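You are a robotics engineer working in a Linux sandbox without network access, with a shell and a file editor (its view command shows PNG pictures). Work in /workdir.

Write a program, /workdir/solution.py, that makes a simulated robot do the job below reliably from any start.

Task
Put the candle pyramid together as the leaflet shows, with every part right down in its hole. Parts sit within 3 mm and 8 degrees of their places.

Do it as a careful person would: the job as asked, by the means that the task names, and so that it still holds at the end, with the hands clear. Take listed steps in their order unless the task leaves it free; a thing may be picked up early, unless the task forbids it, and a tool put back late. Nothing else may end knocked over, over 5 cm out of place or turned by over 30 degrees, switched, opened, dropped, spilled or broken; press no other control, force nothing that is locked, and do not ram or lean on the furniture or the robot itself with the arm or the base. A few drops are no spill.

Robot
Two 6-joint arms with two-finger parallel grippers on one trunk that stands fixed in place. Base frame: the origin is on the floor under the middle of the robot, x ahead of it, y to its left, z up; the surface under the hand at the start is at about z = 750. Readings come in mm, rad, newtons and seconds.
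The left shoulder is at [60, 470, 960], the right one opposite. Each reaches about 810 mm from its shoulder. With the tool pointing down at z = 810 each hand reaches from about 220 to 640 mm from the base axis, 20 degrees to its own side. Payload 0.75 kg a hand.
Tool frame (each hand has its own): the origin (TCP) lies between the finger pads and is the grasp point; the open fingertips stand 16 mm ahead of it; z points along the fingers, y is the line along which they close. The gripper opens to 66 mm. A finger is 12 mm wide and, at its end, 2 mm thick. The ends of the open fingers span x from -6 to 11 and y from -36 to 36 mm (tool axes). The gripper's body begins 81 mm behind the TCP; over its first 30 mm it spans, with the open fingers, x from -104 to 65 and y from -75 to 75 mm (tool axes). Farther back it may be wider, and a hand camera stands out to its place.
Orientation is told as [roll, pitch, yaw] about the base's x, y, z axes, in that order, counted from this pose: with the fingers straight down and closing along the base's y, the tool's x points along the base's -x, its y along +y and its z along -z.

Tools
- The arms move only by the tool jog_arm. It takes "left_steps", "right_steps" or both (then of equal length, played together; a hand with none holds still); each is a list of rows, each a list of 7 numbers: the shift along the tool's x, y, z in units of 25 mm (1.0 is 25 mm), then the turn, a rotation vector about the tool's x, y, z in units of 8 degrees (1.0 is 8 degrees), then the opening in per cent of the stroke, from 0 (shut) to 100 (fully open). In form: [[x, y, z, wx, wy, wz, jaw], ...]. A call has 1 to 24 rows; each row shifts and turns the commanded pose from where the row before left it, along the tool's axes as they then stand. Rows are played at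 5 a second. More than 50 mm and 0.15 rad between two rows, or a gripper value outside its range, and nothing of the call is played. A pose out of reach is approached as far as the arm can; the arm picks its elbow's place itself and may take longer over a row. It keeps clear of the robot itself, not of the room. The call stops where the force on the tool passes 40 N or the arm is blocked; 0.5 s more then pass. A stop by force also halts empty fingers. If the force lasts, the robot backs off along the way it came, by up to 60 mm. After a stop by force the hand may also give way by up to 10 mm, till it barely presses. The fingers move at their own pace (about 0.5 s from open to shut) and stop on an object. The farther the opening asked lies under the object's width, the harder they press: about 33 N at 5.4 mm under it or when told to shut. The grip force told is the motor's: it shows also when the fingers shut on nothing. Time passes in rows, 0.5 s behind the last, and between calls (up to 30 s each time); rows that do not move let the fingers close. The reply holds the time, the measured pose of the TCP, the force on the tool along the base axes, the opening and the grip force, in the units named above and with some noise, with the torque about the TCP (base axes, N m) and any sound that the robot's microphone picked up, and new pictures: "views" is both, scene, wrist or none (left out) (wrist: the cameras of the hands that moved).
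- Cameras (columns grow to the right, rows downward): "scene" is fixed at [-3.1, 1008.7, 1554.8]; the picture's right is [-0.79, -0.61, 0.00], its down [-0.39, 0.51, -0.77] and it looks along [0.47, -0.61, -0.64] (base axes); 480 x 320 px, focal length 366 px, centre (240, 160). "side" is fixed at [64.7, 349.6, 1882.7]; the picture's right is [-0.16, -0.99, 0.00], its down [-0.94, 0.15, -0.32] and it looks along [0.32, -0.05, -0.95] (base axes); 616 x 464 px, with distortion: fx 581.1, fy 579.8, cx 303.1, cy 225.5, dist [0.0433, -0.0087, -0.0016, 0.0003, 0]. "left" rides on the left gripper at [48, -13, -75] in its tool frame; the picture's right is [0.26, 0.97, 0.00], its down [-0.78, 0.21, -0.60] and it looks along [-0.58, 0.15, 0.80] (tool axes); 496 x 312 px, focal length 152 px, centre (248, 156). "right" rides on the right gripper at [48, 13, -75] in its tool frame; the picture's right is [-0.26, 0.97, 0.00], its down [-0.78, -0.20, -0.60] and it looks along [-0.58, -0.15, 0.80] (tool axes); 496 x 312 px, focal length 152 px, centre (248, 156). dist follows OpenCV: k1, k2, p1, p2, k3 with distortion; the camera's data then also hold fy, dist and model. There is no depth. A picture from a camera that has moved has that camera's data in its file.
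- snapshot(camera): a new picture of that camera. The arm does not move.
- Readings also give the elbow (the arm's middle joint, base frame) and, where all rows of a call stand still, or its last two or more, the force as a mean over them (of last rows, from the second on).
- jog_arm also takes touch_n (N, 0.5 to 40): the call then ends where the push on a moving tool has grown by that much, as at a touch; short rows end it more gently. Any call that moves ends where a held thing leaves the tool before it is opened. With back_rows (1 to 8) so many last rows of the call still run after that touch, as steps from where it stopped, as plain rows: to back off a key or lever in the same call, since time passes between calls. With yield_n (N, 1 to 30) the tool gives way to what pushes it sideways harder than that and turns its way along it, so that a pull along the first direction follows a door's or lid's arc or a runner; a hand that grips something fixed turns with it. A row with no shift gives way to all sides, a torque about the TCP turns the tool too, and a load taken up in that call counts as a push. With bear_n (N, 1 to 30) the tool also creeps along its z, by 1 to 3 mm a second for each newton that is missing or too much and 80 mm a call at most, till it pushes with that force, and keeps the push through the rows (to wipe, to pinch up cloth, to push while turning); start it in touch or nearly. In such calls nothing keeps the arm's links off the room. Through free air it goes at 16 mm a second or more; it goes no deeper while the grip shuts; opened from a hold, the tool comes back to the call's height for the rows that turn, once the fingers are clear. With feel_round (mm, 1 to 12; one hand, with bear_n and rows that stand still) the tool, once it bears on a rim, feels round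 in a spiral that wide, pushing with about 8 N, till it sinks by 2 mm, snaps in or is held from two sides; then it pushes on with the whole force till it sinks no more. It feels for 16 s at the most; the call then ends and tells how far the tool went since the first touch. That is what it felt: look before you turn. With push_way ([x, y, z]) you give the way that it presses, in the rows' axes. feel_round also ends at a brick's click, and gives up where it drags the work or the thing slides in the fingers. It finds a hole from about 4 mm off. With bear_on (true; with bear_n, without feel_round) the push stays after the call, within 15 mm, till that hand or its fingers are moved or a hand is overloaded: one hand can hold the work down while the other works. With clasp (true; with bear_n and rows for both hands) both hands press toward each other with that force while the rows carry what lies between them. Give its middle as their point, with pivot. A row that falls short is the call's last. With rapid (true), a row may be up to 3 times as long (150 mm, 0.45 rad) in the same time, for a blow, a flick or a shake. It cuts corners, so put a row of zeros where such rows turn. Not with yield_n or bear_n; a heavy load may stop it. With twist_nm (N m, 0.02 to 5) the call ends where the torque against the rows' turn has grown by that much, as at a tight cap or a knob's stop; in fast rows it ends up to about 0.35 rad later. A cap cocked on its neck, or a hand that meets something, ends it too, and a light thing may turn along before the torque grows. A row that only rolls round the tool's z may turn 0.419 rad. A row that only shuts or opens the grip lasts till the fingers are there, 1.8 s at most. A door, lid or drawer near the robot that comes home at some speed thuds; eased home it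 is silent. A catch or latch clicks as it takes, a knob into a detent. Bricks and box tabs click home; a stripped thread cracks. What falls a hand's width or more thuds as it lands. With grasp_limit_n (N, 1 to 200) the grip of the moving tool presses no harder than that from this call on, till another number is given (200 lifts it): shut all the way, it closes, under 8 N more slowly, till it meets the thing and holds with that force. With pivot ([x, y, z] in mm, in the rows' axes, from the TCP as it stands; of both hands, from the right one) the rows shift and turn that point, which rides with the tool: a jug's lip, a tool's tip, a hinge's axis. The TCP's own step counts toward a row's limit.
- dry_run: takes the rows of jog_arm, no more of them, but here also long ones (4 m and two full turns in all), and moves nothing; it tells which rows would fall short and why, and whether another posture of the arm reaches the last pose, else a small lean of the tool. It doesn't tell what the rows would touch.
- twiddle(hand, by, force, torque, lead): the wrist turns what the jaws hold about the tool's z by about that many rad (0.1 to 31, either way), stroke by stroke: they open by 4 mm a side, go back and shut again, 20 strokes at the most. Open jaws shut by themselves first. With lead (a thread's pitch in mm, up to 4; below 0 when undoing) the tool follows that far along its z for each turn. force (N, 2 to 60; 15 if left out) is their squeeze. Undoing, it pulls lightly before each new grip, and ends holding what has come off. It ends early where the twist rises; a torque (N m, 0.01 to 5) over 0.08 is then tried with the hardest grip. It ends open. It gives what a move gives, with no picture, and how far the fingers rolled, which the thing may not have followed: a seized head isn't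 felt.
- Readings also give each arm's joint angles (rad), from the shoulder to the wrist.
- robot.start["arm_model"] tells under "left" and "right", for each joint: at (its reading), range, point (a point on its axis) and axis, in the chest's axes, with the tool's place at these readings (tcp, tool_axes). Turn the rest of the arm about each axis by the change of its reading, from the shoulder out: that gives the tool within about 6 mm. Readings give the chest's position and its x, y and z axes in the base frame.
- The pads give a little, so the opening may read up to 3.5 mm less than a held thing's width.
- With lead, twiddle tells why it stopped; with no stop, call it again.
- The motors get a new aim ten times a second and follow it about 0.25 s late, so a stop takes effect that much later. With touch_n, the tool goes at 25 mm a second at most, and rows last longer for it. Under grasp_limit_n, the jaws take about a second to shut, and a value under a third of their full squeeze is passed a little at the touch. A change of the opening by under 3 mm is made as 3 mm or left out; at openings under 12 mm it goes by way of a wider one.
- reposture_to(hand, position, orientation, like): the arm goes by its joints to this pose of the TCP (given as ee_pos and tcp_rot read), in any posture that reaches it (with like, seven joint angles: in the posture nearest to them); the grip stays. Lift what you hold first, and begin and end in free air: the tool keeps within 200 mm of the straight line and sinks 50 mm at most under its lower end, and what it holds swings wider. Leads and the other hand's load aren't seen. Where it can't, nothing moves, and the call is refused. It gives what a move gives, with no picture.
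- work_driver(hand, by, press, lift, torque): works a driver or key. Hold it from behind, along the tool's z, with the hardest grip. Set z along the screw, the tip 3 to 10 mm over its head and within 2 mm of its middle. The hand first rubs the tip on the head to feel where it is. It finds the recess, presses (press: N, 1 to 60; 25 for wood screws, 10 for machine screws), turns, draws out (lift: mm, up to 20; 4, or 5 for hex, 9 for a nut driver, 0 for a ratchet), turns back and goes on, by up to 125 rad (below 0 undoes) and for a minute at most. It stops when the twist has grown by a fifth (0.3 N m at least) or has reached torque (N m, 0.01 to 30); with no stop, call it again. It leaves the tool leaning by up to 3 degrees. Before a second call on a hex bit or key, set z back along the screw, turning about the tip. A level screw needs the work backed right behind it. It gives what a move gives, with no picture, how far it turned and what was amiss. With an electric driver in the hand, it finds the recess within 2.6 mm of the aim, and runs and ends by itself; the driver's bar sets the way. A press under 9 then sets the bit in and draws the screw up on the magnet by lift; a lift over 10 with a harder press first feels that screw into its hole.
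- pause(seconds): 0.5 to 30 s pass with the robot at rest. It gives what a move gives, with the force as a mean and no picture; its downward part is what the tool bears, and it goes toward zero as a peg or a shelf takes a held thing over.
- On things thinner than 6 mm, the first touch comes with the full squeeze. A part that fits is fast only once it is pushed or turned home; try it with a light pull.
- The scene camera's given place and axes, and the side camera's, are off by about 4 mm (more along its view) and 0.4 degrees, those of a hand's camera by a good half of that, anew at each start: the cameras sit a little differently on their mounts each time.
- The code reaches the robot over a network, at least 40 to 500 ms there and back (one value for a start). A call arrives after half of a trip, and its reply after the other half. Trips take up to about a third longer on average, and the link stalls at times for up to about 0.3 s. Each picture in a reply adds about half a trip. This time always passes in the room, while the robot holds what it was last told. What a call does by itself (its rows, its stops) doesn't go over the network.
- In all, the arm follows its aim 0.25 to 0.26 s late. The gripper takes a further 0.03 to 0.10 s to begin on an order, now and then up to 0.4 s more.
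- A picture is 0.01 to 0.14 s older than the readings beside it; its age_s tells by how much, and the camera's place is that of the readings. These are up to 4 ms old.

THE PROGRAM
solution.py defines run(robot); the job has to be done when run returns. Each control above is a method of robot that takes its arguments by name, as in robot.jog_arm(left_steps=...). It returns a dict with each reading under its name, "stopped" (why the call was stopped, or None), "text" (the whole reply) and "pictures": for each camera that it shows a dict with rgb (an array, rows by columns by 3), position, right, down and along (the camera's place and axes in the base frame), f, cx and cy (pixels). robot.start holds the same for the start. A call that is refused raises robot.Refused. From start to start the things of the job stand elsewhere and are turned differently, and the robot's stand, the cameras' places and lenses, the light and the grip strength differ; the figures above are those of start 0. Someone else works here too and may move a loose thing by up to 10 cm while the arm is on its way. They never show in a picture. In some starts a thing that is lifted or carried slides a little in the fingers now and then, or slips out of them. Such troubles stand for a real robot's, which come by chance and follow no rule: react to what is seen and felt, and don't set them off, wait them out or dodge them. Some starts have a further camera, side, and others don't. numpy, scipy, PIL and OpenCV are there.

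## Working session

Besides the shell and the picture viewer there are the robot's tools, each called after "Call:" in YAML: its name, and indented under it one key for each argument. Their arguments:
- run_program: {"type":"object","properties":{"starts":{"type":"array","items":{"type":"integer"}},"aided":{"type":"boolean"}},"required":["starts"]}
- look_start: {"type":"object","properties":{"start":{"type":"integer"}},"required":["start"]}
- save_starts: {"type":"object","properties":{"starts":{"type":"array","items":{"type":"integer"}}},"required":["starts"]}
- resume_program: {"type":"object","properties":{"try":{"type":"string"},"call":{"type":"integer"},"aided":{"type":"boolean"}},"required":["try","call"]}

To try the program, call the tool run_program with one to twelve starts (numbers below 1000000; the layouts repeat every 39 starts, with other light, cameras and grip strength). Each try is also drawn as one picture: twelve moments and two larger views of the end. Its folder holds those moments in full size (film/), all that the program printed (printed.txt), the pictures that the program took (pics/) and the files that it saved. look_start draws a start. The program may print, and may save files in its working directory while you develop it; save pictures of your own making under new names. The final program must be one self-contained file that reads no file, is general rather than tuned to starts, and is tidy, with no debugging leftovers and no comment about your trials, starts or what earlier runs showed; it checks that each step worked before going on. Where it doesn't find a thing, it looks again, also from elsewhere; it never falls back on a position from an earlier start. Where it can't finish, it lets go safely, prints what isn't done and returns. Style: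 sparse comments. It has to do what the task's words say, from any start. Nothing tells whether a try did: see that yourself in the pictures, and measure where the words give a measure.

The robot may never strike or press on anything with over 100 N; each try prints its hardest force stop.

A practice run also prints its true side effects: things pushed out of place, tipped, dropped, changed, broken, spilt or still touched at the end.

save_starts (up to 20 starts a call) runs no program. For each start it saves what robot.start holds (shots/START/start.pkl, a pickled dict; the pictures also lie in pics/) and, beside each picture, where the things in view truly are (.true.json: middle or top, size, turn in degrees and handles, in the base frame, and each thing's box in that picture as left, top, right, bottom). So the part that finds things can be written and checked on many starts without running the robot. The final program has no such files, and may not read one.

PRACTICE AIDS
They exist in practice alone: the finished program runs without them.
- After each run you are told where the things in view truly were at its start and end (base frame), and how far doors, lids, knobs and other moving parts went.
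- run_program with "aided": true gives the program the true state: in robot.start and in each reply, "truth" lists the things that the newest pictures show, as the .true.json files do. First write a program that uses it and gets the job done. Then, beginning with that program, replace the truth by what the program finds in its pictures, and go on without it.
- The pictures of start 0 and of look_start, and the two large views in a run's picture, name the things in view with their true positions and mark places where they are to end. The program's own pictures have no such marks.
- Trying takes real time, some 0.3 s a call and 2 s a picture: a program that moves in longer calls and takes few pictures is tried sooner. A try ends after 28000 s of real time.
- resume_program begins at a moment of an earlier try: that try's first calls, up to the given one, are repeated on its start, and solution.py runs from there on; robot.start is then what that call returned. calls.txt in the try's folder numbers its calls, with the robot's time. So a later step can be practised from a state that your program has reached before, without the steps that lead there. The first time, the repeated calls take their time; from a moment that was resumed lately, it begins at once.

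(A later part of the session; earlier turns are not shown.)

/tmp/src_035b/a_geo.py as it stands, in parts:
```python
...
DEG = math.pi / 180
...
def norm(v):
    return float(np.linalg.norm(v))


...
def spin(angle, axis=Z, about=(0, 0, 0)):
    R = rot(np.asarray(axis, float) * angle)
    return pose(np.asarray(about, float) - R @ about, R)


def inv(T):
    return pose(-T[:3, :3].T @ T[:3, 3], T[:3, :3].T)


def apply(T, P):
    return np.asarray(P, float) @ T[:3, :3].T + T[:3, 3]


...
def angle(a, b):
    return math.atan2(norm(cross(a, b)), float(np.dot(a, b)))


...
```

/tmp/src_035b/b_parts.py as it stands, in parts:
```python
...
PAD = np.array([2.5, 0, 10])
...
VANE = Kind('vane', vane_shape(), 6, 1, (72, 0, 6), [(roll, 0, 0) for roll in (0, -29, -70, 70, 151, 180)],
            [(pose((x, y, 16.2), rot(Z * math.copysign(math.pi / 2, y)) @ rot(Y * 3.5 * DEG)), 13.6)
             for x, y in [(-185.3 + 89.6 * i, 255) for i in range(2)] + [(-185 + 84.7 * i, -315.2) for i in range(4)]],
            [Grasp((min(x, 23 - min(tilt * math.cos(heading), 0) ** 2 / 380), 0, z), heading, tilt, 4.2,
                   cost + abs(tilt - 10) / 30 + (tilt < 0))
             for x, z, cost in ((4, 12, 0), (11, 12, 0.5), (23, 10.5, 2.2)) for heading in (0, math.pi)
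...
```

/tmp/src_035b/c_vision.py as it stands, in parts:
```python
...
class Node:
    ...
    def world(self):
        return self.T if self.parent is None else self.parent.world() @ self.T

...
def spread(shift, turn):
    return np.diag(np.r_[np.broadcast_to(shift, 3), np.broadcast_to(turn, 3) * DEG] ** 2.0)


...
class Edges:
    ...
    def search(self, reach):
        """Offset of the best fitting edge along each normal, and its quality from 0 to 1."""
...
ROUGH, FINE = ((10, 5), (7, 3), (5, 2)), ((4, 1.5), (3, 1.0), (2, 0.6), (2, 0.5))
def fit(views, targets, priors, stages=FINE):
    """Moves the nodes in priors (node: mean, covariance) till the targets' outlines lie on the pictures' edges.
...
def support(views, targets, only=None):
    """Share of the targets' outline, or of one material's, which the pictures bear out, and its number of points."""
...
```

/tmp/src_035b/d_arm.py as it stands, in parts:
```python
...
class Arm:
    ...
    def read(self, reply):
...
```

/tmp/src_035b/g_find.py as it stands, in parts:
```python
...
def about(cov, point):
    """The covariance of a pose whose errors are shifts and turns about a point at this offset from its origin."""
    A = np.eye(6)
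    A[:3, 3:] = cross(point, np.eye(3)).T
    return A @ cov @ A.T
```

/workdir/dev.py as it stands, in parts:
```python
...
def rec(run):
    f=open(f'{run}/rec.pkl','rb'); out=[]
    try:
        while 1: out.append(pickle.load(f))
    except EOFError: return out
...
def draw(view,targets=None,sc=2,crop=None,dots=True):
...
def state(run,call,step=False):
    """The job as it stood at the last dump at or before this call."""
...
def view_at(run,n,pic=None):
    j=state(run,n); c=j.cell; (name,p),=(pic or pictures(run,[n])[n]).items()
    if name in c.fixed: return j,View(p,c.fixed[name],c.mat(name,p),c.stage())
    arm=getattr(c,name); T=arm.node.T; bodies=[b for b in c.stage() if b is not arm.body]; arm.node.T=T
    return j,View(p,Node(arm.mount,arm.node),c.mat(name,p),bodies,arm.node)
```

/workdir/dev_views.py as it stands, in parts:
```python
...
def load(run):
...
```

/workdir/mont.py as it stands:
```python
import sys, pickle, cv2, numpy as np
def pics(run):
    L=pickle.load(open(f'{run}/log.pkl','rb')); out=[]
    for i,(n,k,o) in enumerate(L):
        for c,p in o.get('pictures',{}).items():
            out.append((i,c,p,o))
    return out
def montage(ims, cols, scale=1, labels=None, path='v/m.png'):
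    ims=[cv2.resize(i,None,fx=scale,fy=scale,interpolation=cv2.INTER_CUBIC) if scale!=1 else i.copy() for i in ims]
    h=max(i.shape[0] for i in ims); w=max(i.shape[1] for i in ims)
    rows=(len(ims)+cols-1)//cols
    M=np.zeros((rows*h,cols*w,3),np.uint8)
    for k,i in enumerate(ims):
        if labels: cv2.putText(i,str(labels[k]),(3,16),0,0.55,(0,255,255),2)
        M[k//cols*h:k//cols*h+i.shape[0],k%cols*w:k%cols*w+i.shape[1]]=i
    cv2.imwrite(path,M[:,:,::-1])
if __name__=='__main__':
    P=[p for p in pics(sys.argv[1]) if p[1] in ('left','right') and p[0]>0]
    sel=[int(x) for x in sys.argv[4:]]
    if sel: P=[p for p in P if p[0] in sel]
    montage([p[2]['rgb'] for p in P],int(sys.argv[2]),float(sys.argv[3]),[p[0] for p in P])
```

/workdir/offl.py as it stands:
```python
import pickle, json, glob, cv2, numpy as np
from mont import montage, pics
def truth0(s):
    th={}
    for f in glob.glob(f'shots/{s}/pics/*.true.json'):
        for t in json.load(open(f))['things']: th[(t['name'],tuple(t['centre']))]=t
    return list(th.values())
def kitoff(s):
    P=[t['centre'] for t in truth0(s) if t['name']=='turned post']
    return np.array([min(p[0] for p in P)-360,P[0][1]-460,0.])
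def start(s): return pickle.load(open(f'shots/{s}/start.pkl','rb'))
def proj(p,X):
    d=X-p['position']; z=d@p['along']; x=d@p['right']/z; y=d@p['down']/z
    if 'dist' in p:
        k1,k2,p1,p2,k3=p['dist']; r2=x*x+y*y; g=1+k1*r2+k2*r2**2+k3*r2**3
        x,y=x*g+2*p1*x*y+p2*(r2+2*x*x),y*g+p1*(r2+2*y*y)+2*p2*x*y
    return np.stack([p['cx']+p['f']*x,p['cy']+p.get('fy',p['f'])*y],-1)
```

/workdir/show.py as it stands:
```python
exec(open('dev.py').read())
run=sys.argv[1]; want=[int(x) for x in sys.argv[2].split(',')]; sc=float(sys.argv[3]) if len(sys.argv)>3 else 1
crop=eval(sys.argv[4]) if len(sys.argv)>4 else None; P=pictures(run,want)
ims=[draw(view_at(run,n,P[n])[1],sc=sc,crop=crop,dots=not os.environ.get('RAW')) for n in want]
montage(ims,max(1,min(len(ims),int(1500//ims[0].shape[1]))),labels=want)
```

View /workdir/v/m.png

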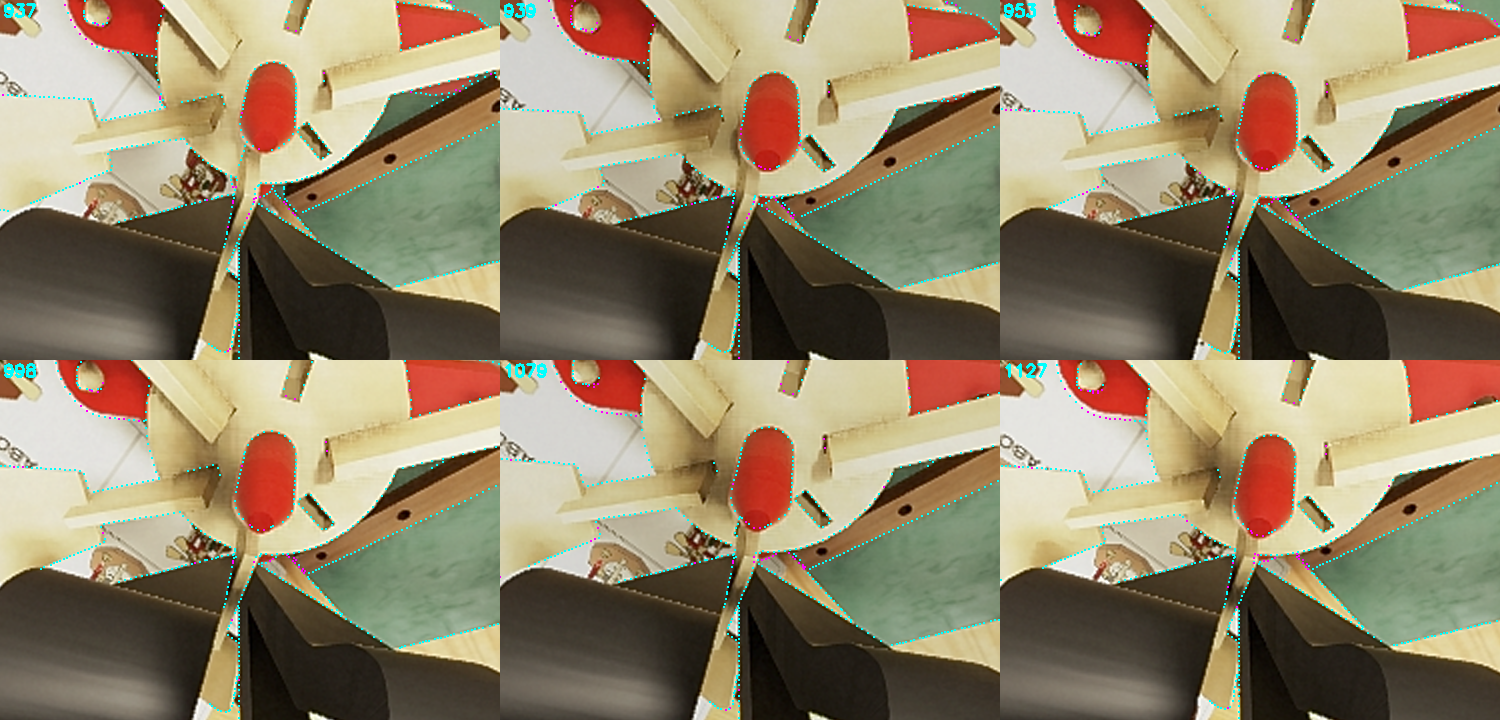

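```bash
cd /workdir && grep -n "snap" runs/035_start140/calls.txt | awk -F: '$1>=900 && $1<=930' | cut -c1-60; python - <<'E'
from dev import *
f=open('runs/035_start140/rec.pkl','rb')
for n in range(931):
    name,k,o=pickle.load(f)
    if n>=900 and name=='snapshot':
        j=state('035_start140',n); c=j.cell
        for p in c.parts:
            if p.kind is VANE and not p.seat and (p.arm or norm((inv(c.kit.T)@p.world())[:2,3]-(-185,-315))<30):
                T=inv(c.kit.T)@p.world(); print(n,T[:3,3],T[:3,0],T[:3,2],np.sqrt(np.diag(p.cov))[:3])
E
```

```text
900:900 1473.6 s snapshot
906:906 1495.5 s snapshot
909:909 1499.4 s snapshot
912:912 1506.3 s snapshot
915:915 1509.9 s snapshot
917:917 1512.7 s snapshot
919:919 1515.2 s snapshot
922:922 1519.5 s snapshot
926:926 1529.0 s snapshot
929:929 1532.8 s snapshot
900 [-185.26 -314.72   14.56] [ 0.   -1.   -0.01] [-0.07 -0.01  1.  ] [0.19 0.31 1.97]
906 [-185.27 -321.26   17.21] [ 0.  -1.  -0.1] [-0.09 -0.1   0.99] [0.67 1.99 3.99]
909 [-184.73 -321.31   16.49] [ 0.  -1.  -0.1] [-0.09 -0.1   0.99] [0.64 1.81 3.77]
912 [-184.5  -321.     15.52] [ 0.   -1.   -0.09] [-0.09 -0.09  0.99] [0.64 1.68 3.68]
915 [-184.49 -320.67   15.43] [ 0.   -1.   -0.08] [-0.09 -0.08  0.99] [0.64 1.64 3.18]
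917 [-184.44 -320.54   15.5 ] [-0.   -1.   -0.07] [-0.09 -0.07  0.99] [0.49 1.42 2.2 ]
919 [-184.5  -320.37   16.26] [-0.   -1.   -0.08] [-0.09 -0.08  0.99] [0.42 1.3  1.65]
922 [-183.58 -320.94   39.89] [-0.01 -1.   -0.07] [-0.12 -0.06  0.99] [0.58 0.16 0.63]
926 [ 18.79  13.06 264.3 ] [0.82 0.58 0.01] [-0.01 -0.01  1.  ] [0.54 0.15 0.65]
929 [ 15.61  14.11 214.08] [0.82 0.58 0.01] [-0. -0.  1.] [0.49 0.15 0.67]
```

```bash
cd /workdir && python show.py 035_start140 "906,909,912,919,922,926" 2 "(110,20,390,250)"
```

```text
(no output)
```

View /workdir/v/m.png

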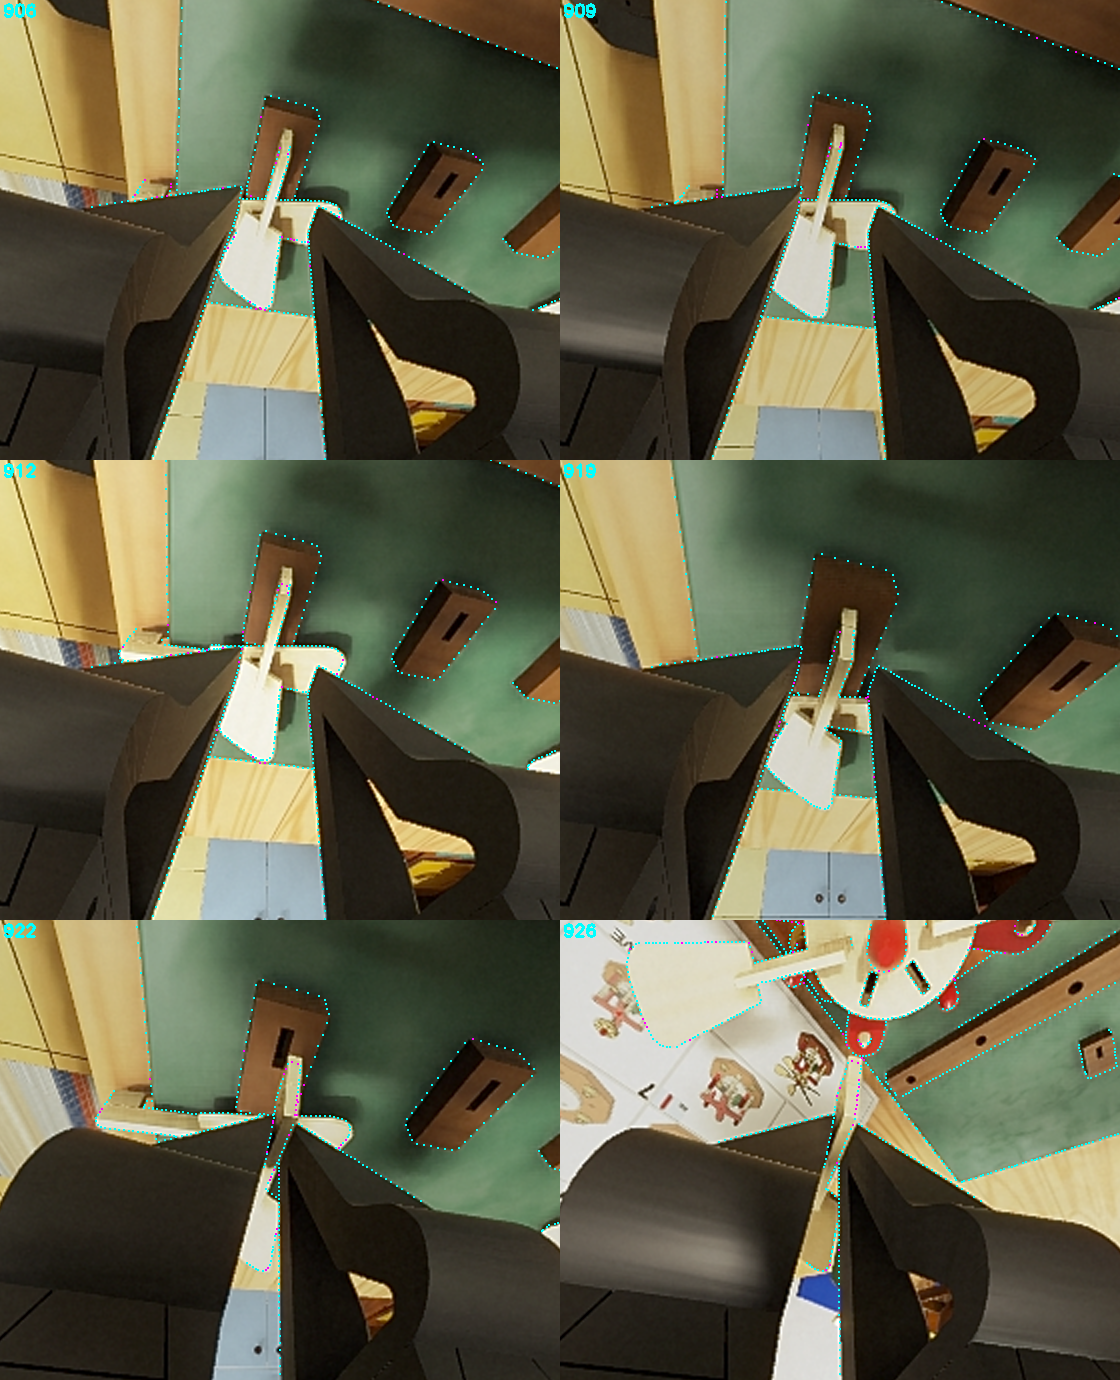

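```bash
cd /workdir && cat > t105.py <<'E'
exec(open('dev.py').read())
import re
for d in sorted(glob.glob('runs/03[345]_*')):
    run=d[5:]
    L=open(d+'/trace.txt').read().split('\n')
    for l in L:
        m=re.match(r'(\d+)  ?taken',l)
        if not m: continue
        n=int(m.group(1))
        t=[x for x in L if '== take' in x and int(x.split()[0])<=n][-1]
        try: j=state(run,n-2)
        except Exception as e: continue
        c=j.cell
        name=t.split()[3]; at=np.array(eval(re.search(r'\[.*?\]',t).group(0)))
        p=min((p for p in c.parts if p.kind.name.startswith(name)),key=lambda p:norm((inv(c.kit.T)@p.world())[:3,3]-at))
        T=inv(c.kit.T)@p.world()
        for H,depth in p.kind.holders:
            if angle(H[:3,2],T[:3,2])<20*DEG:
                m0=apply(H,(0 if p.kind is VANE else depth)*Z); q=apply(inv(T),m0)
                if 1.5<norm(q[:2])<10 and abs(q[2]-(0 if p.kind is VANE else depth))<13: print(run,n,name,q,round(angle(H[:3,2],T[:3,2])/DEG))
E
timeout 550 python t105.py
```

```text
Traceback (most recent call last):
  File "/workdir/t105.py", line 5, in <module>
    L=open(d+'/trace.txt').read().split('\n')
      ~~~~^^^^^^^^^^^^^^^^
FileNotFoundError: [Errno 2] No such file or directory: 'runs/033_start93/trace.txt'
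```

```bash
cd /workdir && awk '$1>=758 && $1<=940' runs/035_start177/trace.txt | cut -c1-130 | tr '\n' ';' | fold -w 4000; echo; echo; awk '$1>=1248 && $1<=1400' runs/035_start177/trace.txt | cut -c1-130 | tr '\n' ';' | fold -w 4000
```

```text
758  seated vane [0.3,0.1,0.8] t 3.9 s 0.91;758 == take vane l [-185,255,16] tilt 3 g [4,12] 0 tool 3 c 0.6 t 1217 wall 1774 241 base [-0.7,0.1];775  taken w 2.7 [0.7,0,0.4,1.1,0.7,0] s 0.86;775 -- leave final [11,18,184] tool 0 c 0.7;782  o [4.7,0.9,30.3] t 2.2 s 0.47;792  o [3.8,0.8,19.6] t 2.7 s 0.49;794 ! approach again;800  o [0.4,1.7,31.4] t 3.8 s 0.49;810  o [0.5,2.4,19] t 4 s 0.46;816  o [0.7,1.7,22.8] t 4.7 s 0.47;826  o [-2,3,25.4] t 5.1 s 0.46;828  P [-1.2,4.2,19.4] t 5 s 0.46;831 ! approach again;837  o [2.3,3.5,26.5] t 1.1 s 0.47 off [0.5,-1.2];843  o [3.2,1.7,21.4] t 3 s 0.49 off [0.5,-1.2];845 ! approach again;851  o [-5.6,4,31.8] t 3.5 s 0.46 off [0.5,-1.2];858  o [5.2,-3.1,21.3] t 2.2 s 0.43 off [0.5,-1.2];868  o [3.3,1.1,24.1] t 4.1 s 0.49 off [0.5,-1.2];873  o [2.5,1.1,25.2] t 5.2 s 0.44 off [0.5,-1.2];875  P [3.4,2.2,18.1] t 4.9 s 0.55 off [0.5,-1.2];886  o [4.7,1.7,21.6] t 4.1 s 0.52 off [-1.1,-1.2];888 ! approach again;894  o [1.9,1.3,30.9] t 5.7 s 0.53 off [-1.1,-1.2];904  o [0.5,4.9,19.5] t 5.6 s 0.49 off [-1.1,-1.2];914  o [-11.2,-0.7,24] t 6.3 s 0.41 off [-1.1,-1.2];917 ! approach again;923  o [5,7.3,27.4] t 11.7 s 0.52 off [-1.1,-1.2];926 ! TROUBLE the vane is not where it was in observe>track_held;929 ! let_go;936 ! stopped stopped in row 4 (left hand): the held thing left the tool; the commanded pose is now the measured one;936 ! TROUBLE the vane is not where it was in let_go>reach>travel>follow>play;938 ! forget vane;

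1248  seated vane [0.1,-0.1,-1.4] t 2.6 s 0.88;1248 == take vane l [-185,-315,15] tilt 3 g [11,12] 30 tool 28 c 2.8 t 1955 wall 3105 299 base [-0.7,-0.1];1273  taken w 2.7 [-0.4,0.1,0.1,1.5,-1.4,-0.8] s 0.76;1273 -- leave final [-12,-21,183] tool 30 c 1.8;1280  o [0.1,0.6,31.3] t 0.3 s 0.79;1285  o [0.4,0.1,20.3] t 1.1 s 0.79;1287  P [1,0.1,14.2] t 0.4 s 0.7;1295  o [-0.8,0.2,18.5] t 0.7 s 0.73 off [-0.6,0];1304  o [-0.5,0.2,17.4] t 0.9 s 0.76 off [-0.6,0];1306  P [0.7,0.1,14] t 0.4 s 0.76 off [-0.6,0];1317  o [-0.9,-0.7,18.3] t 1 s 0.72 off [-0.9,-0.3];1326  o [-0.1,-0.7,16.8] t 1.2 s 0.76 off [-0.9,-0.3];1335  o [0.7,0.1,19.6] t 1.7 s 0.72 off [-0.9,-0.3];1345  o [1.5,-0.5,18.4] t 1.4 s 0.79 off [-0.9,-0.3];1347  P [1.2,-0.3,14] t 0.9 s 0.76 off [-0.9,-0.3];1354  o [-0.6,0.3,17.1] t 0.9 s 0.72 off [-1.2,0.3];1357  o [0.1,-0.5,18.4] t 0.9 s 0.72 off [-1.2,0.3];1359  P [0.9,-0.7,14.5] t 0.5 s 0.74 off [-1.2,0.3];1370  o [0,-0.5,17.8] t 1.1 s 0.76 off [-1,1];1372  P [0.2,-0.8,16.2] t 0.7 s 0.75 off [-1,1];1375  o [-1,-1.2,17.7] t 1.2 s 0.74 off [-0.6,1.3];1384  o [0.6,-0.2,18.8] t 1.3 s 0.79 off [-0.6,1.3];1393  o [-0.8,0.1,18.5] t 1 s 0.76 off [-0.6,1.3];
```

```bash
cd /workdir && sed -i "s#runs/03\[345\]_\*#runs/035_*#" t105.py && (timeout 500 python t105.py > /tmp/t105.out 2>&1 &) ; awk -F' ' '$1>=770 && $1<=800 && /snap/' runs/035_start177/calls.txt | cut -c1-40 | tr '\n' ';'; python show.py 035_start177 "775,779,782,792,828,875" 2 "(110,20,390,312)"
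```

```text
772 1239.5 s snapshot;775 1243.6 s snapshot;779 1252.4 s snapshot;782 1255.8 s snapshot;792 1269.0 s snapshot;797 1275.0 s snapshot;800 1278.0 s snapshot;
```

View /workdir/v/m.png

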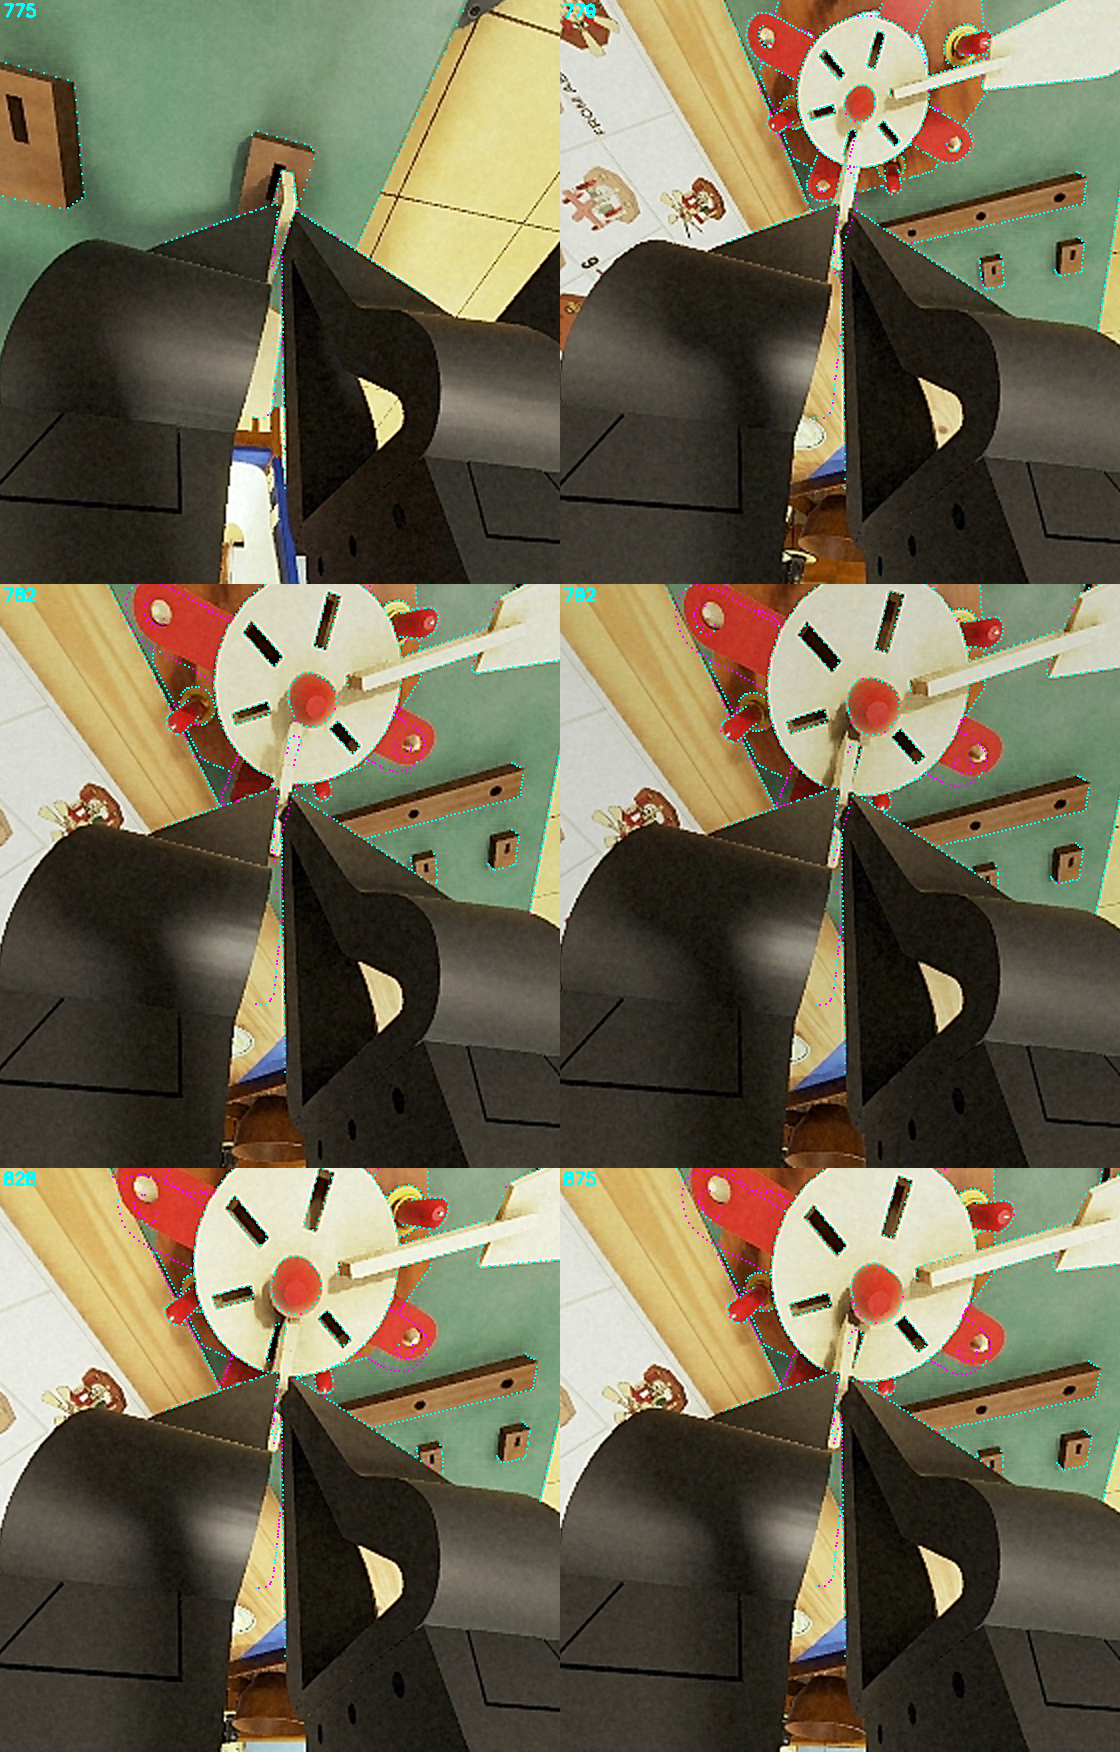

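```bash
cd /workdir && cat > t106.py <<'E'
import glob,re,collections,numpy as np
S=collections.defaultdict(list); low=[]
for d in sorted(glob.glob('runs/03[2-5]_*/trace.txt')):
    kind=None; cur=[]
    for l in open(d):
        w=l.split()
        if len(w)>3 and w[1]=='==' and w[2]=='take': kind=w[3]
        if len(w)>2 and w[1] in('o','P','taken'):
            m=re.search(r' s ([\d.]+)',l)
            if m:
                s=float(m.group(1)); S[kind].append(s)
                if s<0.6: low.append((d[5:-10],kind,int(w[0]),s))
for k,v in S.items(): print(k,len(v),np.percentile(v,[0,0.5,2,10,50]).round(2))
import itertools
for (r,k),g in itertools.groupby(low,lambda x:x[:2]):
    g=list(g); print(r,k,len(g),[(x[2],x[3]) for x in g][:6])
E
python t106.py; sed -n '/^def support/,/^def /p;/^def align/,/^def /p' src/c_vision.py; cat /tmp/t105.out
```

```text
hub 274 [0.47 0.53 0.54 0.6  0.83]
snow 130 [0.68 0.69 0.71 0.74 0.79]
fir 124 [0.61 0.61 0.68 0.72 0.81]
snowman 116 [0.67 0.69 0.72 0.76 0.83]
post 591 [0.65 0.7  0.71 0.76 0.87]
cross 102 [0.66 0.67 0.69 0.82 0.88]
candle 515 [0.43 0.55 0.63 0.69 0.79]
vane 1296 [0.38 0.43 0.49 0.62 0.83]
034_start118 hub 1 [(44, 0.53)]
034_start118 candle 1 [(477, 0.58)]
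034_start123 candle 1 [(668, 0.53)]
034_start123 hub 2 [(880, 0.59), (895, 0.58)]
034_start123 vane 5 [(938, 0.56), (1047, 0.56), (1051, 0.56), (1053, 0.43), (1072, 0.57)]
034_start125 vane 1 [(1031, 0.58)]
034_start127 hub 2 [(674, 0.58), (681, 0.47)]
034_start127 vane 19 [(808, 0.56), (815, 0.57), (817, 0.54), (819, 0.54), (821, 0.54), (824, 0.48)]
034_start128 vane 5 [(874, 0.47), (880, 0.55), (882, 0.54), (1131, 0.58), (1133, 0.48)]
034_start130 hub 1 [(45, 0.54)]
034_start130 candle 1 [(435, 0.43)]
035_start134 vane 1 [(958, 0.48)]
035_start135 candle 1 [(534, 0.55)]
035_start135 hub 1 [(731, 0.56)]
035_start136 vane 16 [(735, 0.46), (742, 0.43), (744, 0.44), (751, 0.52), (761, 0.56), (771, 0.53)]
035_start140 hub 1 [(737, 0.58)]
035_start144 vane 5 [(901, 0.57), (1029, 0.59), (1077, 0.56), (1184, 0.53), (1187, 0.38)]
035_start145 vane 1 [(711, 0.59)]
035_start147 candle 1 [(542, 0.54)]
035_start147 hub 17 [(705, 0.55), (733, 0.59), (740, 0.59), (754, 0.56), (756, 0.57), (766, 0.55)]
035_start149 vane 22 [(741, 0.43), (751, 0.43), (753, 0.51), (755, 0.58), (848, 0.53), (851, 0.59)]
035_start153 vane 1 [(977, 0.53)]
035_start177 vane 19 [(782, 0.47), (792, 0.49), (800, 0.49), (810, 0.46), (816, 0.47), (826, 0.46)]
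def support(views, targets, only=None):
    """Share of the targets' outline, or of one material's, which the pictures bear out, and its number of points."""
    good = count = 0
    for view in views:
        e = Edges(view, targets)
        borne = e.borne()[(e.inner == only) | (only is None)]
        good, count = good + borne.sum(), count + len(borne)
    return good / (count + 3), count


def align(views, targets, node, cov, tries=500):
def align(views, targets, node, cov, tries=500):
    """Coarse search for a node's pose by the materials on both sides of the outlines."""
    sets = []
    for view in views:
        e = Edges(view, targets, 4.0)
        k = RNG.permutation(len(e.uv))[:max(60, 300 // len(views))]
        if len(k):
            J = np.stack([e.rates(node, np.broadcast_to(way, e.uv.shape)) for way in np.eye(2)], 1)
            sets.append((view, e.uv[k], e.normal[k], J[k], e.inner[k], e.outer[k]))
    best, root = np.zeros(6), np.linalg.cholesky(cov)
    for scale in (1.3, 1.0, 0.6, 0.35, 0.2, 0.1):
        x = best + RNG.normal(size=(tries, 6)) * RNG.uniform(0.3, scale + 0.3, (tries, 1)) * scale @ root.T
        x[0] = best
        score = -0.5 * (np.linalg.solve(root, x.T) ** 2).sum(0)
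        for view, uv, normal, J, inner, outer in sets:
            at = uv + np.einsum('nij,tj->tni', J, x)
            margin = normal * (1.2 + 1.5 * scale)
            a, b = view.lookup(inner, at - margin), view.lookup(outer, at + margin)
            b = np.where(outer == OTHER, 1 - view.lookup(inner, at + margin), b)
            score += np.where(view.inside(at, 0), np.minimum(a + 0.1, 0.8) * np.minimum(b + 0.2, 0.8), 0.15).sum(1)
        best = x[score.argmax()]
    node.T = nudge(node.T, best)
035_start136 472 candle [-1.09  3.69 15.32] 1
035_start136 933 vane [-4.5  -0.43 -0.45] 2
035_start140 922 vane [-5.15 -0.55 -0.41] 5
035_start145 555 candle [-2.22 -0.35 15.7 ] 1
035_start147 423 candle [ 1.23 -1.43 16.11] 1
035_start147 577 candle [ 1.79 -1.73 16.45] 7
035_start147 866 vane [-2.56 -0.69 -0.22] 1
035_start147 957 vane [-1.87 -0.71 -0.29] 1
035_start149 485 candle [ 2.06 -0.06 15.93] 2
035_start149 523 candle [-2.25 -0.78 15.73] 0
035_start149 581 hub [ 1.98  0.25 30.  ] 2
035_start149 924 vane [-3.23 -0.18 -0.68] 2
```

```bash
cd /workdir && cat show.py; cat > t107.py <<'E'
exec(open('dev.py').read())
ims=[]
for run,n in eval(sys.argv[1]):
    j,v=view_at(run,n); im=draw(v,None,2,(170,40,330,290)); cv2.putText(im,'%s %d'%(run[9:],n),(2,14),0,0.5,(0,255,255),1); ims.append(im)
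k=int(sys.argv[2]) if len(sys.argv)>2 else 4
while len(ims)%k: ims.append(ims[0]*0)
cv2.imwrite('v/m.png',np.vstack([np.hstack(ims[i:i+k]) for i in range(0,len(ims),k)])[...,::-1])
E
python t107.py "[('034_start127',808),('034_start127',824),('034_start128',874),('034_start123',1047),('035_start136',735),('035_start136',761),('035_start149',741),('035_start149',848),('035_start144',1184),('035_start134',958)]" 5; cat /tmp/t105.out | tail -n +13
```

```text
exec(open('dev.py').read())
run=sys.argv[1]; want=[int(x) for x in sys.argv[2].split(',')]; sc=float(sys.argv[3]) if len(sys.argv)>3 else 1
crop=eval(sys.argv[4]) if len(sys.argv)>4 else None; P=pictures(run,want)
ims=[draw(view_at(run,n,P[n])[1],sc=sc,crop=crop,dots=not os.environ.get('RAW')) for n in want]
montage(ims,max(1,min(len(ims),int(1500//ims[0].shape[1]))),labels=want)
```

View /workdir/v/m.png

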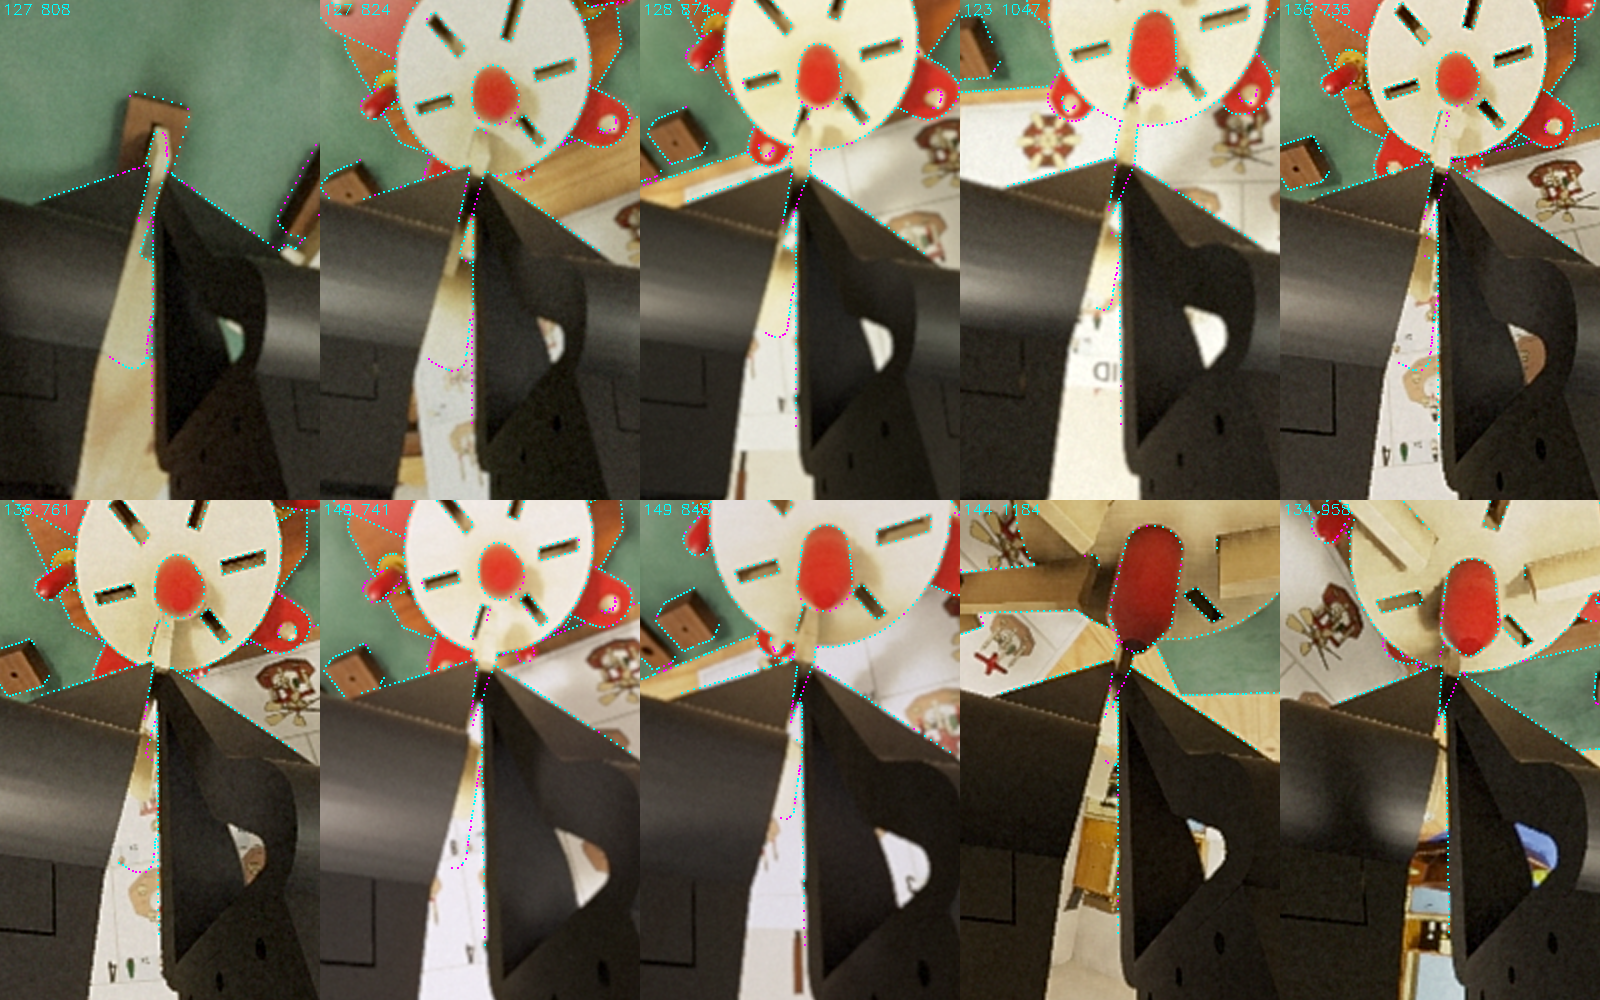

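```bash
cd /workdir && sed -n '/^class Edges/,/^def support/p' src/c_vision.py; cat > t108.py <<'E'
exec(open('dev.py').read())
for run,n in eval(sys.argv[1]):
    j,v=view_at(run,n); c=j.cell; p=next(p for p in c.parts if p.arm); T0=state(run,n-1).cell; p0=next((q for q in T0.parts if q.arm),p); start=p0.node.T; cov=p0.cov
    out=[]; t=time.time()
    for a in range(-60,61,6):
        p.node.T=spin(a*DEG,Y,PAD)@start
        fit([v],[p.node],{p.node:(p.node.T,about(spread((0.8,0.2,0.8),(1.5,3,1.5)),PAD-p.node.T[:3,3]))},ROUGH[3:]+FINE[:3])
        s,k=support([v],[p.node]); out.append('%d:%d/%d'%(a,100*s,k))
    print(run,n,'blade dir',start[:3,0],round(time.time()-t,1),' '.join(out))
E
python t108.py "[('035_start177',779),('035_start177',782),('035_start136',735),('034_start127',808),('034_start127',824),('034_start128',874),('034_start123',1047),('035_start149',741),('035_start149',848),('035_start144',1184),('035_start134',958)]"
```

```text
class Edges:
    """Points on the outlines of some bodies that a view should show, with the materials on both sides."""

    def __init__(self, view, targets, spacing=2.0):
        self.view, eye = view, view.eye()
        found = [np.zeros((0, 11))]
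        for body in targets:
            if body in view.bodies:
                T = body.world()
                P, tangent, out, step, mark, usable = body.shape.outline(apply(inv(T), eye))
                W = apply(T, P)
                uv, depth = view.project(W)
                k = np.nonzero(usable & (depth > 10) & view.inside(uv))[0]
                along, across = (view.project(W[k] + 0.1 * d[k] @ T[:3, :3].T)[0] - uv[k] for d in (tangent, out))
                n = unit(along[:, ::-1] * (1, -1))
                n *= np.sign(dot(n, across))[:, None]
                length = np.linalg.norm(along, axis=1) * 10 * step[k]
                rows = np.c_[W[k], uv[k], n, mark[k], depth[k], np.full(len(k), view.bodies.index(body)), length]
                found.append(rows[k * 0.618034 % 1 < length / spacing])
        rows = np.vstack(found)
        n, mark = len(rows), rows[:, 7] >= 0
        depth, colour, which = view.cast(np.vstack([rows[:, 3:5] + side * rows[:, 5:7] for side in (-0.3, 0.9)]))
        far = np.linalg.norm(rows[:, :3] - eye, axis=1)
        seen = (which[:n] == rows[:, 9]) & (np.abs(depth[:n] - far) < 6 + 0.06 * far)
        seen &= mark | ((depth[n:] > far - 1) & (colour[n:] != colour[:n]))
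        self.inner, self.outer = np.where(mark, rows[:, 7], colour[:n]).astype(int)[seen], colour[n:][seen]
        rows = rows[seen]
        self.W, self.uv, self.normal, self.depth = rows[:, :3], rows[:, 3:5], rows[:, 5:7], rows[:, 8]
        self.body = rows[:, 9].astype(int)

    def rates(self, node, way):
        """Pixels that each point moves along `way` per nudge of a node."""
        view = self.view
        g = np.c_[way * view.f, -dot(way, self.uv - view.c)] / self.depth[:, None] @ view.camera.world()[:3, :3].T
        frame = np.eye(3) if node.parent is None else node.parent.world()[:3, :3]
        sign = np.array([b.rides_on(node) for b in view.bodies], float)[self.body] - view.camera.rides_on(node)
        return np.c_[g @ frame, cross(self.W - node.world()[:3, 3], g) @ frame] * sign[:, None]

    def borne(self):
        """How well the picture bears out each point, from 0 to 1."""
        if not len(self.uv):
            return np.zeros(0)
        r, quality = self.search(2)
        return np.minimum(quality * 2.5, 1) / (1 + (r / 0.9) ** 4)

    def search(self, reach):
        """Offset of the best fitting edge along each normal, and its quality from 0 to 1."""
        s = np.arange(-reach - 3, reach + 3.1, 0.5)
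        uv = (self.uv[:, None] + self.normal[:, None] * s[:, None]).astype(np.float32)
        rgb = cv2.remap(self.view.rgb, uv[..., 0], uv[..., 1], cv2.INTER_CUBIC, borderMode=cv2.BORDER_REPLICATE)
        step = rgb[:, 2:].astype(np.float32) - rgb[:, :-2]
        sharp = np.linalg.norm(step, axis=2)
        a, b = self.view.lookup(self.inner[:, None], uv), self.view.lookup(self.outer[:, None], uv)
        a, b = a / (a + b + 0.15), b / (a + b + 0.15)
        a[(self.inner == HOLE) | (self.inner == STEEL)] = 0.6
        b = np.where((self.outer == OTHER)[:, None], 0.8 - 0.8 * a, b)
        i = np.arange(6, len(s) - 6)
        within, beyond = (a[:, i - 2] + a[:, i - 4]) / 2, (b[:, i + 3] + b[:, i + 5]) / 2
        peak = (sharp[:, i - 1] >= sharp[:, i - 2]) & (sharp[:, i - 1] > sharp[:, i])
        peak &= (self.inner != HOLE)[:, None] | (step[:, i - 1].sum(2) > 0)
        quality = peak * np.minimum(1.6 * within, 1) * np.minimum(0.25 + 1.3 * beyond, 1)
        quality *= np.clip((sharp[:, i - 1] - 3) / (sharp[:, i - 1] + 8) * 1.3, 0, 1)
        best, n = (quality * np.exp(-0.7 * (s[i] / reach) ** 2)).argmax(1), np.arange(len(a))
        lo, mid, hi = (sharp[n, i[best] - 1 + d] for d in (-1, 0, 1))
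        fraction = np.clip(0.25 * (lo - hi) / np.minimum(lo - 2 * mid + hi, -1e-6), -0.5, 0.5)
        return s[i[best]] + fraction, quality[n, best]


ROUGH, FINE = ((10, 5), (7, 3), (5, 2)), ((4, 1.5), (3, 1.0), (2, 0.6), (2, 0.5))


def fit(views, targets, priors, stages=FINE):
    """Moves the nodes in priors (node: mean, covariance) till the targets' outlines lie on the pictures' edges.

    Outlines may swell a little, in pixels and in mm, so that a part's thickness isn't taken for its distance."""
    nodes = list(priors)
    for reach, scale in stages:
        H, b = np.eye(6 * len(nodes) + 2) / 0.4 ** 2, np.zeros(6 * len(nodes) + 2)
        for k, (mean, cov) in enumerate(priors.values()):
            part = slice(6 * k, 6 * k + 6)
            H[part, part] = np.linalg.inv(cov)
            b[part] = H[part, part] @ gap(mean, nodes[k].T)
        rows = [np.zeros((0, len(b) + 2))]
        for view in views:
            e = Edges(view, targets)
            if len(e.uv):
                rates = [e.rates(node, e.normal) for node in nodes]
                rows.append(np.column_stack([*e.search(reach), *rates, np.ones(len(e.uv)), view.f[0] / e.depth]))
        rows = np.vstack(rows)
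        r, quality, J, x = rows[:, 0], rows[:, 1], rows[:, 2:], np.zeros(len(b))
        for _ in range(3):
            w = quality / (1 + ((r - J @ x) / scale) ** 2) ** 2 / max(scale, 0.8) ** 2
            total = H + J.T @ (J * w[:, None])
            x = np.linalg.solve(total, b + J.T @ (w * r))
        for node, d in zip(nodes, x[:-2].reshape(-1, 6)):
            node.T = nudge(node.T, d)
    cov = np.linalg.inv(total)
    return {node: cov[6 * k:6 * k + 6, 6 * k:6 * k + 6] for k, node in enumerate(nodes)}


def support(views, targets, only=None):
035_start177 779 blade dir [-1.   -0.   -0.01] 0.3 -60:51/16 -54:52/14 -48:53/18 -42:48/19 -36:58/23 -30:37/30 -24:47/44 -18:55/44 -12:58/49 -6:57/54 0:59/55 6:57/53 12:51/51 18:60/47 24:61/45 30:54/41 36:39/34 42:31/28 48:44/23 54:51/31 60:44/39
035_start177 782 blade dir [-1.    0.   -0.01] 0.3 -60:49/17 -54:48/14 -48:48/17 -42:54/18 -36:51/20 -30:44/28 -24:53/38 -18:47/34 -12:37/43 -6:41/43 0:45/41 6:42/39 12:33/36 18:41/33 24:29/30 30:31/27 36:42/22 42:33/19 48:39/17 54:38/16 60:30/28
035_start136 735 blade dir [-1.    0.   -0.01] 0.3 -60:44/24 -54:49/23 -48:29/24 -42:31/30 -36:39/39 -30:37/39 -24:49/41 -18:49/52 -12:48/51 -6:48/47 0:51/43 6:52/37 12:45/36 18:50/39 24:48/37 30:41/27 36:30/27 42:25/24 48:16/21 54:24/26 60:26/29
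034_start127 808 blade dir [-1.   -0.01 -0.02] 0.2 -60:30/22 -54:25/22 -48:28/24 -42:34/33 -36:25/40 -30:29/41 -24:35/50 -18:39/57 -12:47/59 -6:45/59 0:52/60 6:51/58 12:55/52 18:45/55 24:45/54 30:42/50 36:46/45 42:44/41 48:35/39 54:34/39 60:23/41
034_start127 824 blade dir [-1.   -0.   -0.02] 0.3 -60:41/20 -54:36/20 -48:35/20 -42:37/24 -36:38/38 -30:28/35 -24:31/35 -18:33/45 -12:43/48 -6:49/44 0:58/41 6:50/40 12:46/34 18:52/30 24:45/26 30:46/21 36:39/20 42:25/15 48:32/11 54:21/13 60:16/16
034_start128 874 blade dir [-0.98 -0.01  0.17] 0.2 -60:22/26 -54:23/33 -48:24/42 -42:27/41 -36:23/48 -30:25/50 -24:32/59 -18:26/57 -12:33/56 -6:39/50 0:55/45 6:41/45 12:43/38 18:49/31 24:40/28 30:19/27 36:17/26 42:24/32 48:31/37 54:10/34 60:28/34
034_start123 1047 blade dir [-0.94 -0.01  0.33] 0.2 -60:33/35 -54:27/39 -48:26/49 -42:23/52 -36:27/53 -30:37/57 -24:35/56 -18:43/55 -12:47/54 -6:48/52 0:62/46 6:64/43 12:58/39 18:59/33 24:54/28 30:45/22 36:39/33 42:32/40 48:33/40 54:25/42 60:20/40
035_start149 741 blade dir [-1.   -0.03  0.01] 0.3 -60:34/17 -54:28/19 -48:29/19 -42:22/20 -36:24/37 -30:35/50 -24:36/49 -18:35/52 -12:35/52 -6:40/50 0:45/45 6:42/42 12:50/41 18:56/38 24:55/35 30:48/35 36:34/28 42:23/23 48:25/23 54:30/33 60:16/36
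035_start149 848 blade dir [-0.96  0.01  0.29] 0.2 -60:34/22 -54:34/24 -48:38/40 -42:34/43 -36:26/43 -30:23/43 -24:32/42 -18:18/40 -12:35/45 -6:49/43 0:56/40 6:57/36 12:53/33 18:54/24 24:41/22 30:39/19 36:34/20 42:34/27 48:19/26 54:20/19 60:23/24
035_start144 1184 blade dir [-0.81  0.02  0.59] 0.2 -60:40/43 -54:42/51 -48:43/50 -42:37/45 -36:35/44 -30:40/44 -24:55/41 -18:53/43 -12:56/38 -6:49/34 0:52/26 6:62/24 12:60/19 18:52/27 24:47/30 30:50/30 36:48/24 42:56/24 48:48/24 54:45/20 60:48/21
035_start134 958 blade dir [-0.94 -0.01  0.34] 0.2 -60:40/18 -54:33/22 -48:35/30 -42:53/35 -36:34/41 -30:28/38 -24:41/35 -18:40/29 -12:33/22 -6:43/13 0:48/12 6:39/13 12:41/13 18:38/12 24:34/9 30:24/7 36:37/17 42:32/18 48:19/7 54:12/8 60:27/8
```

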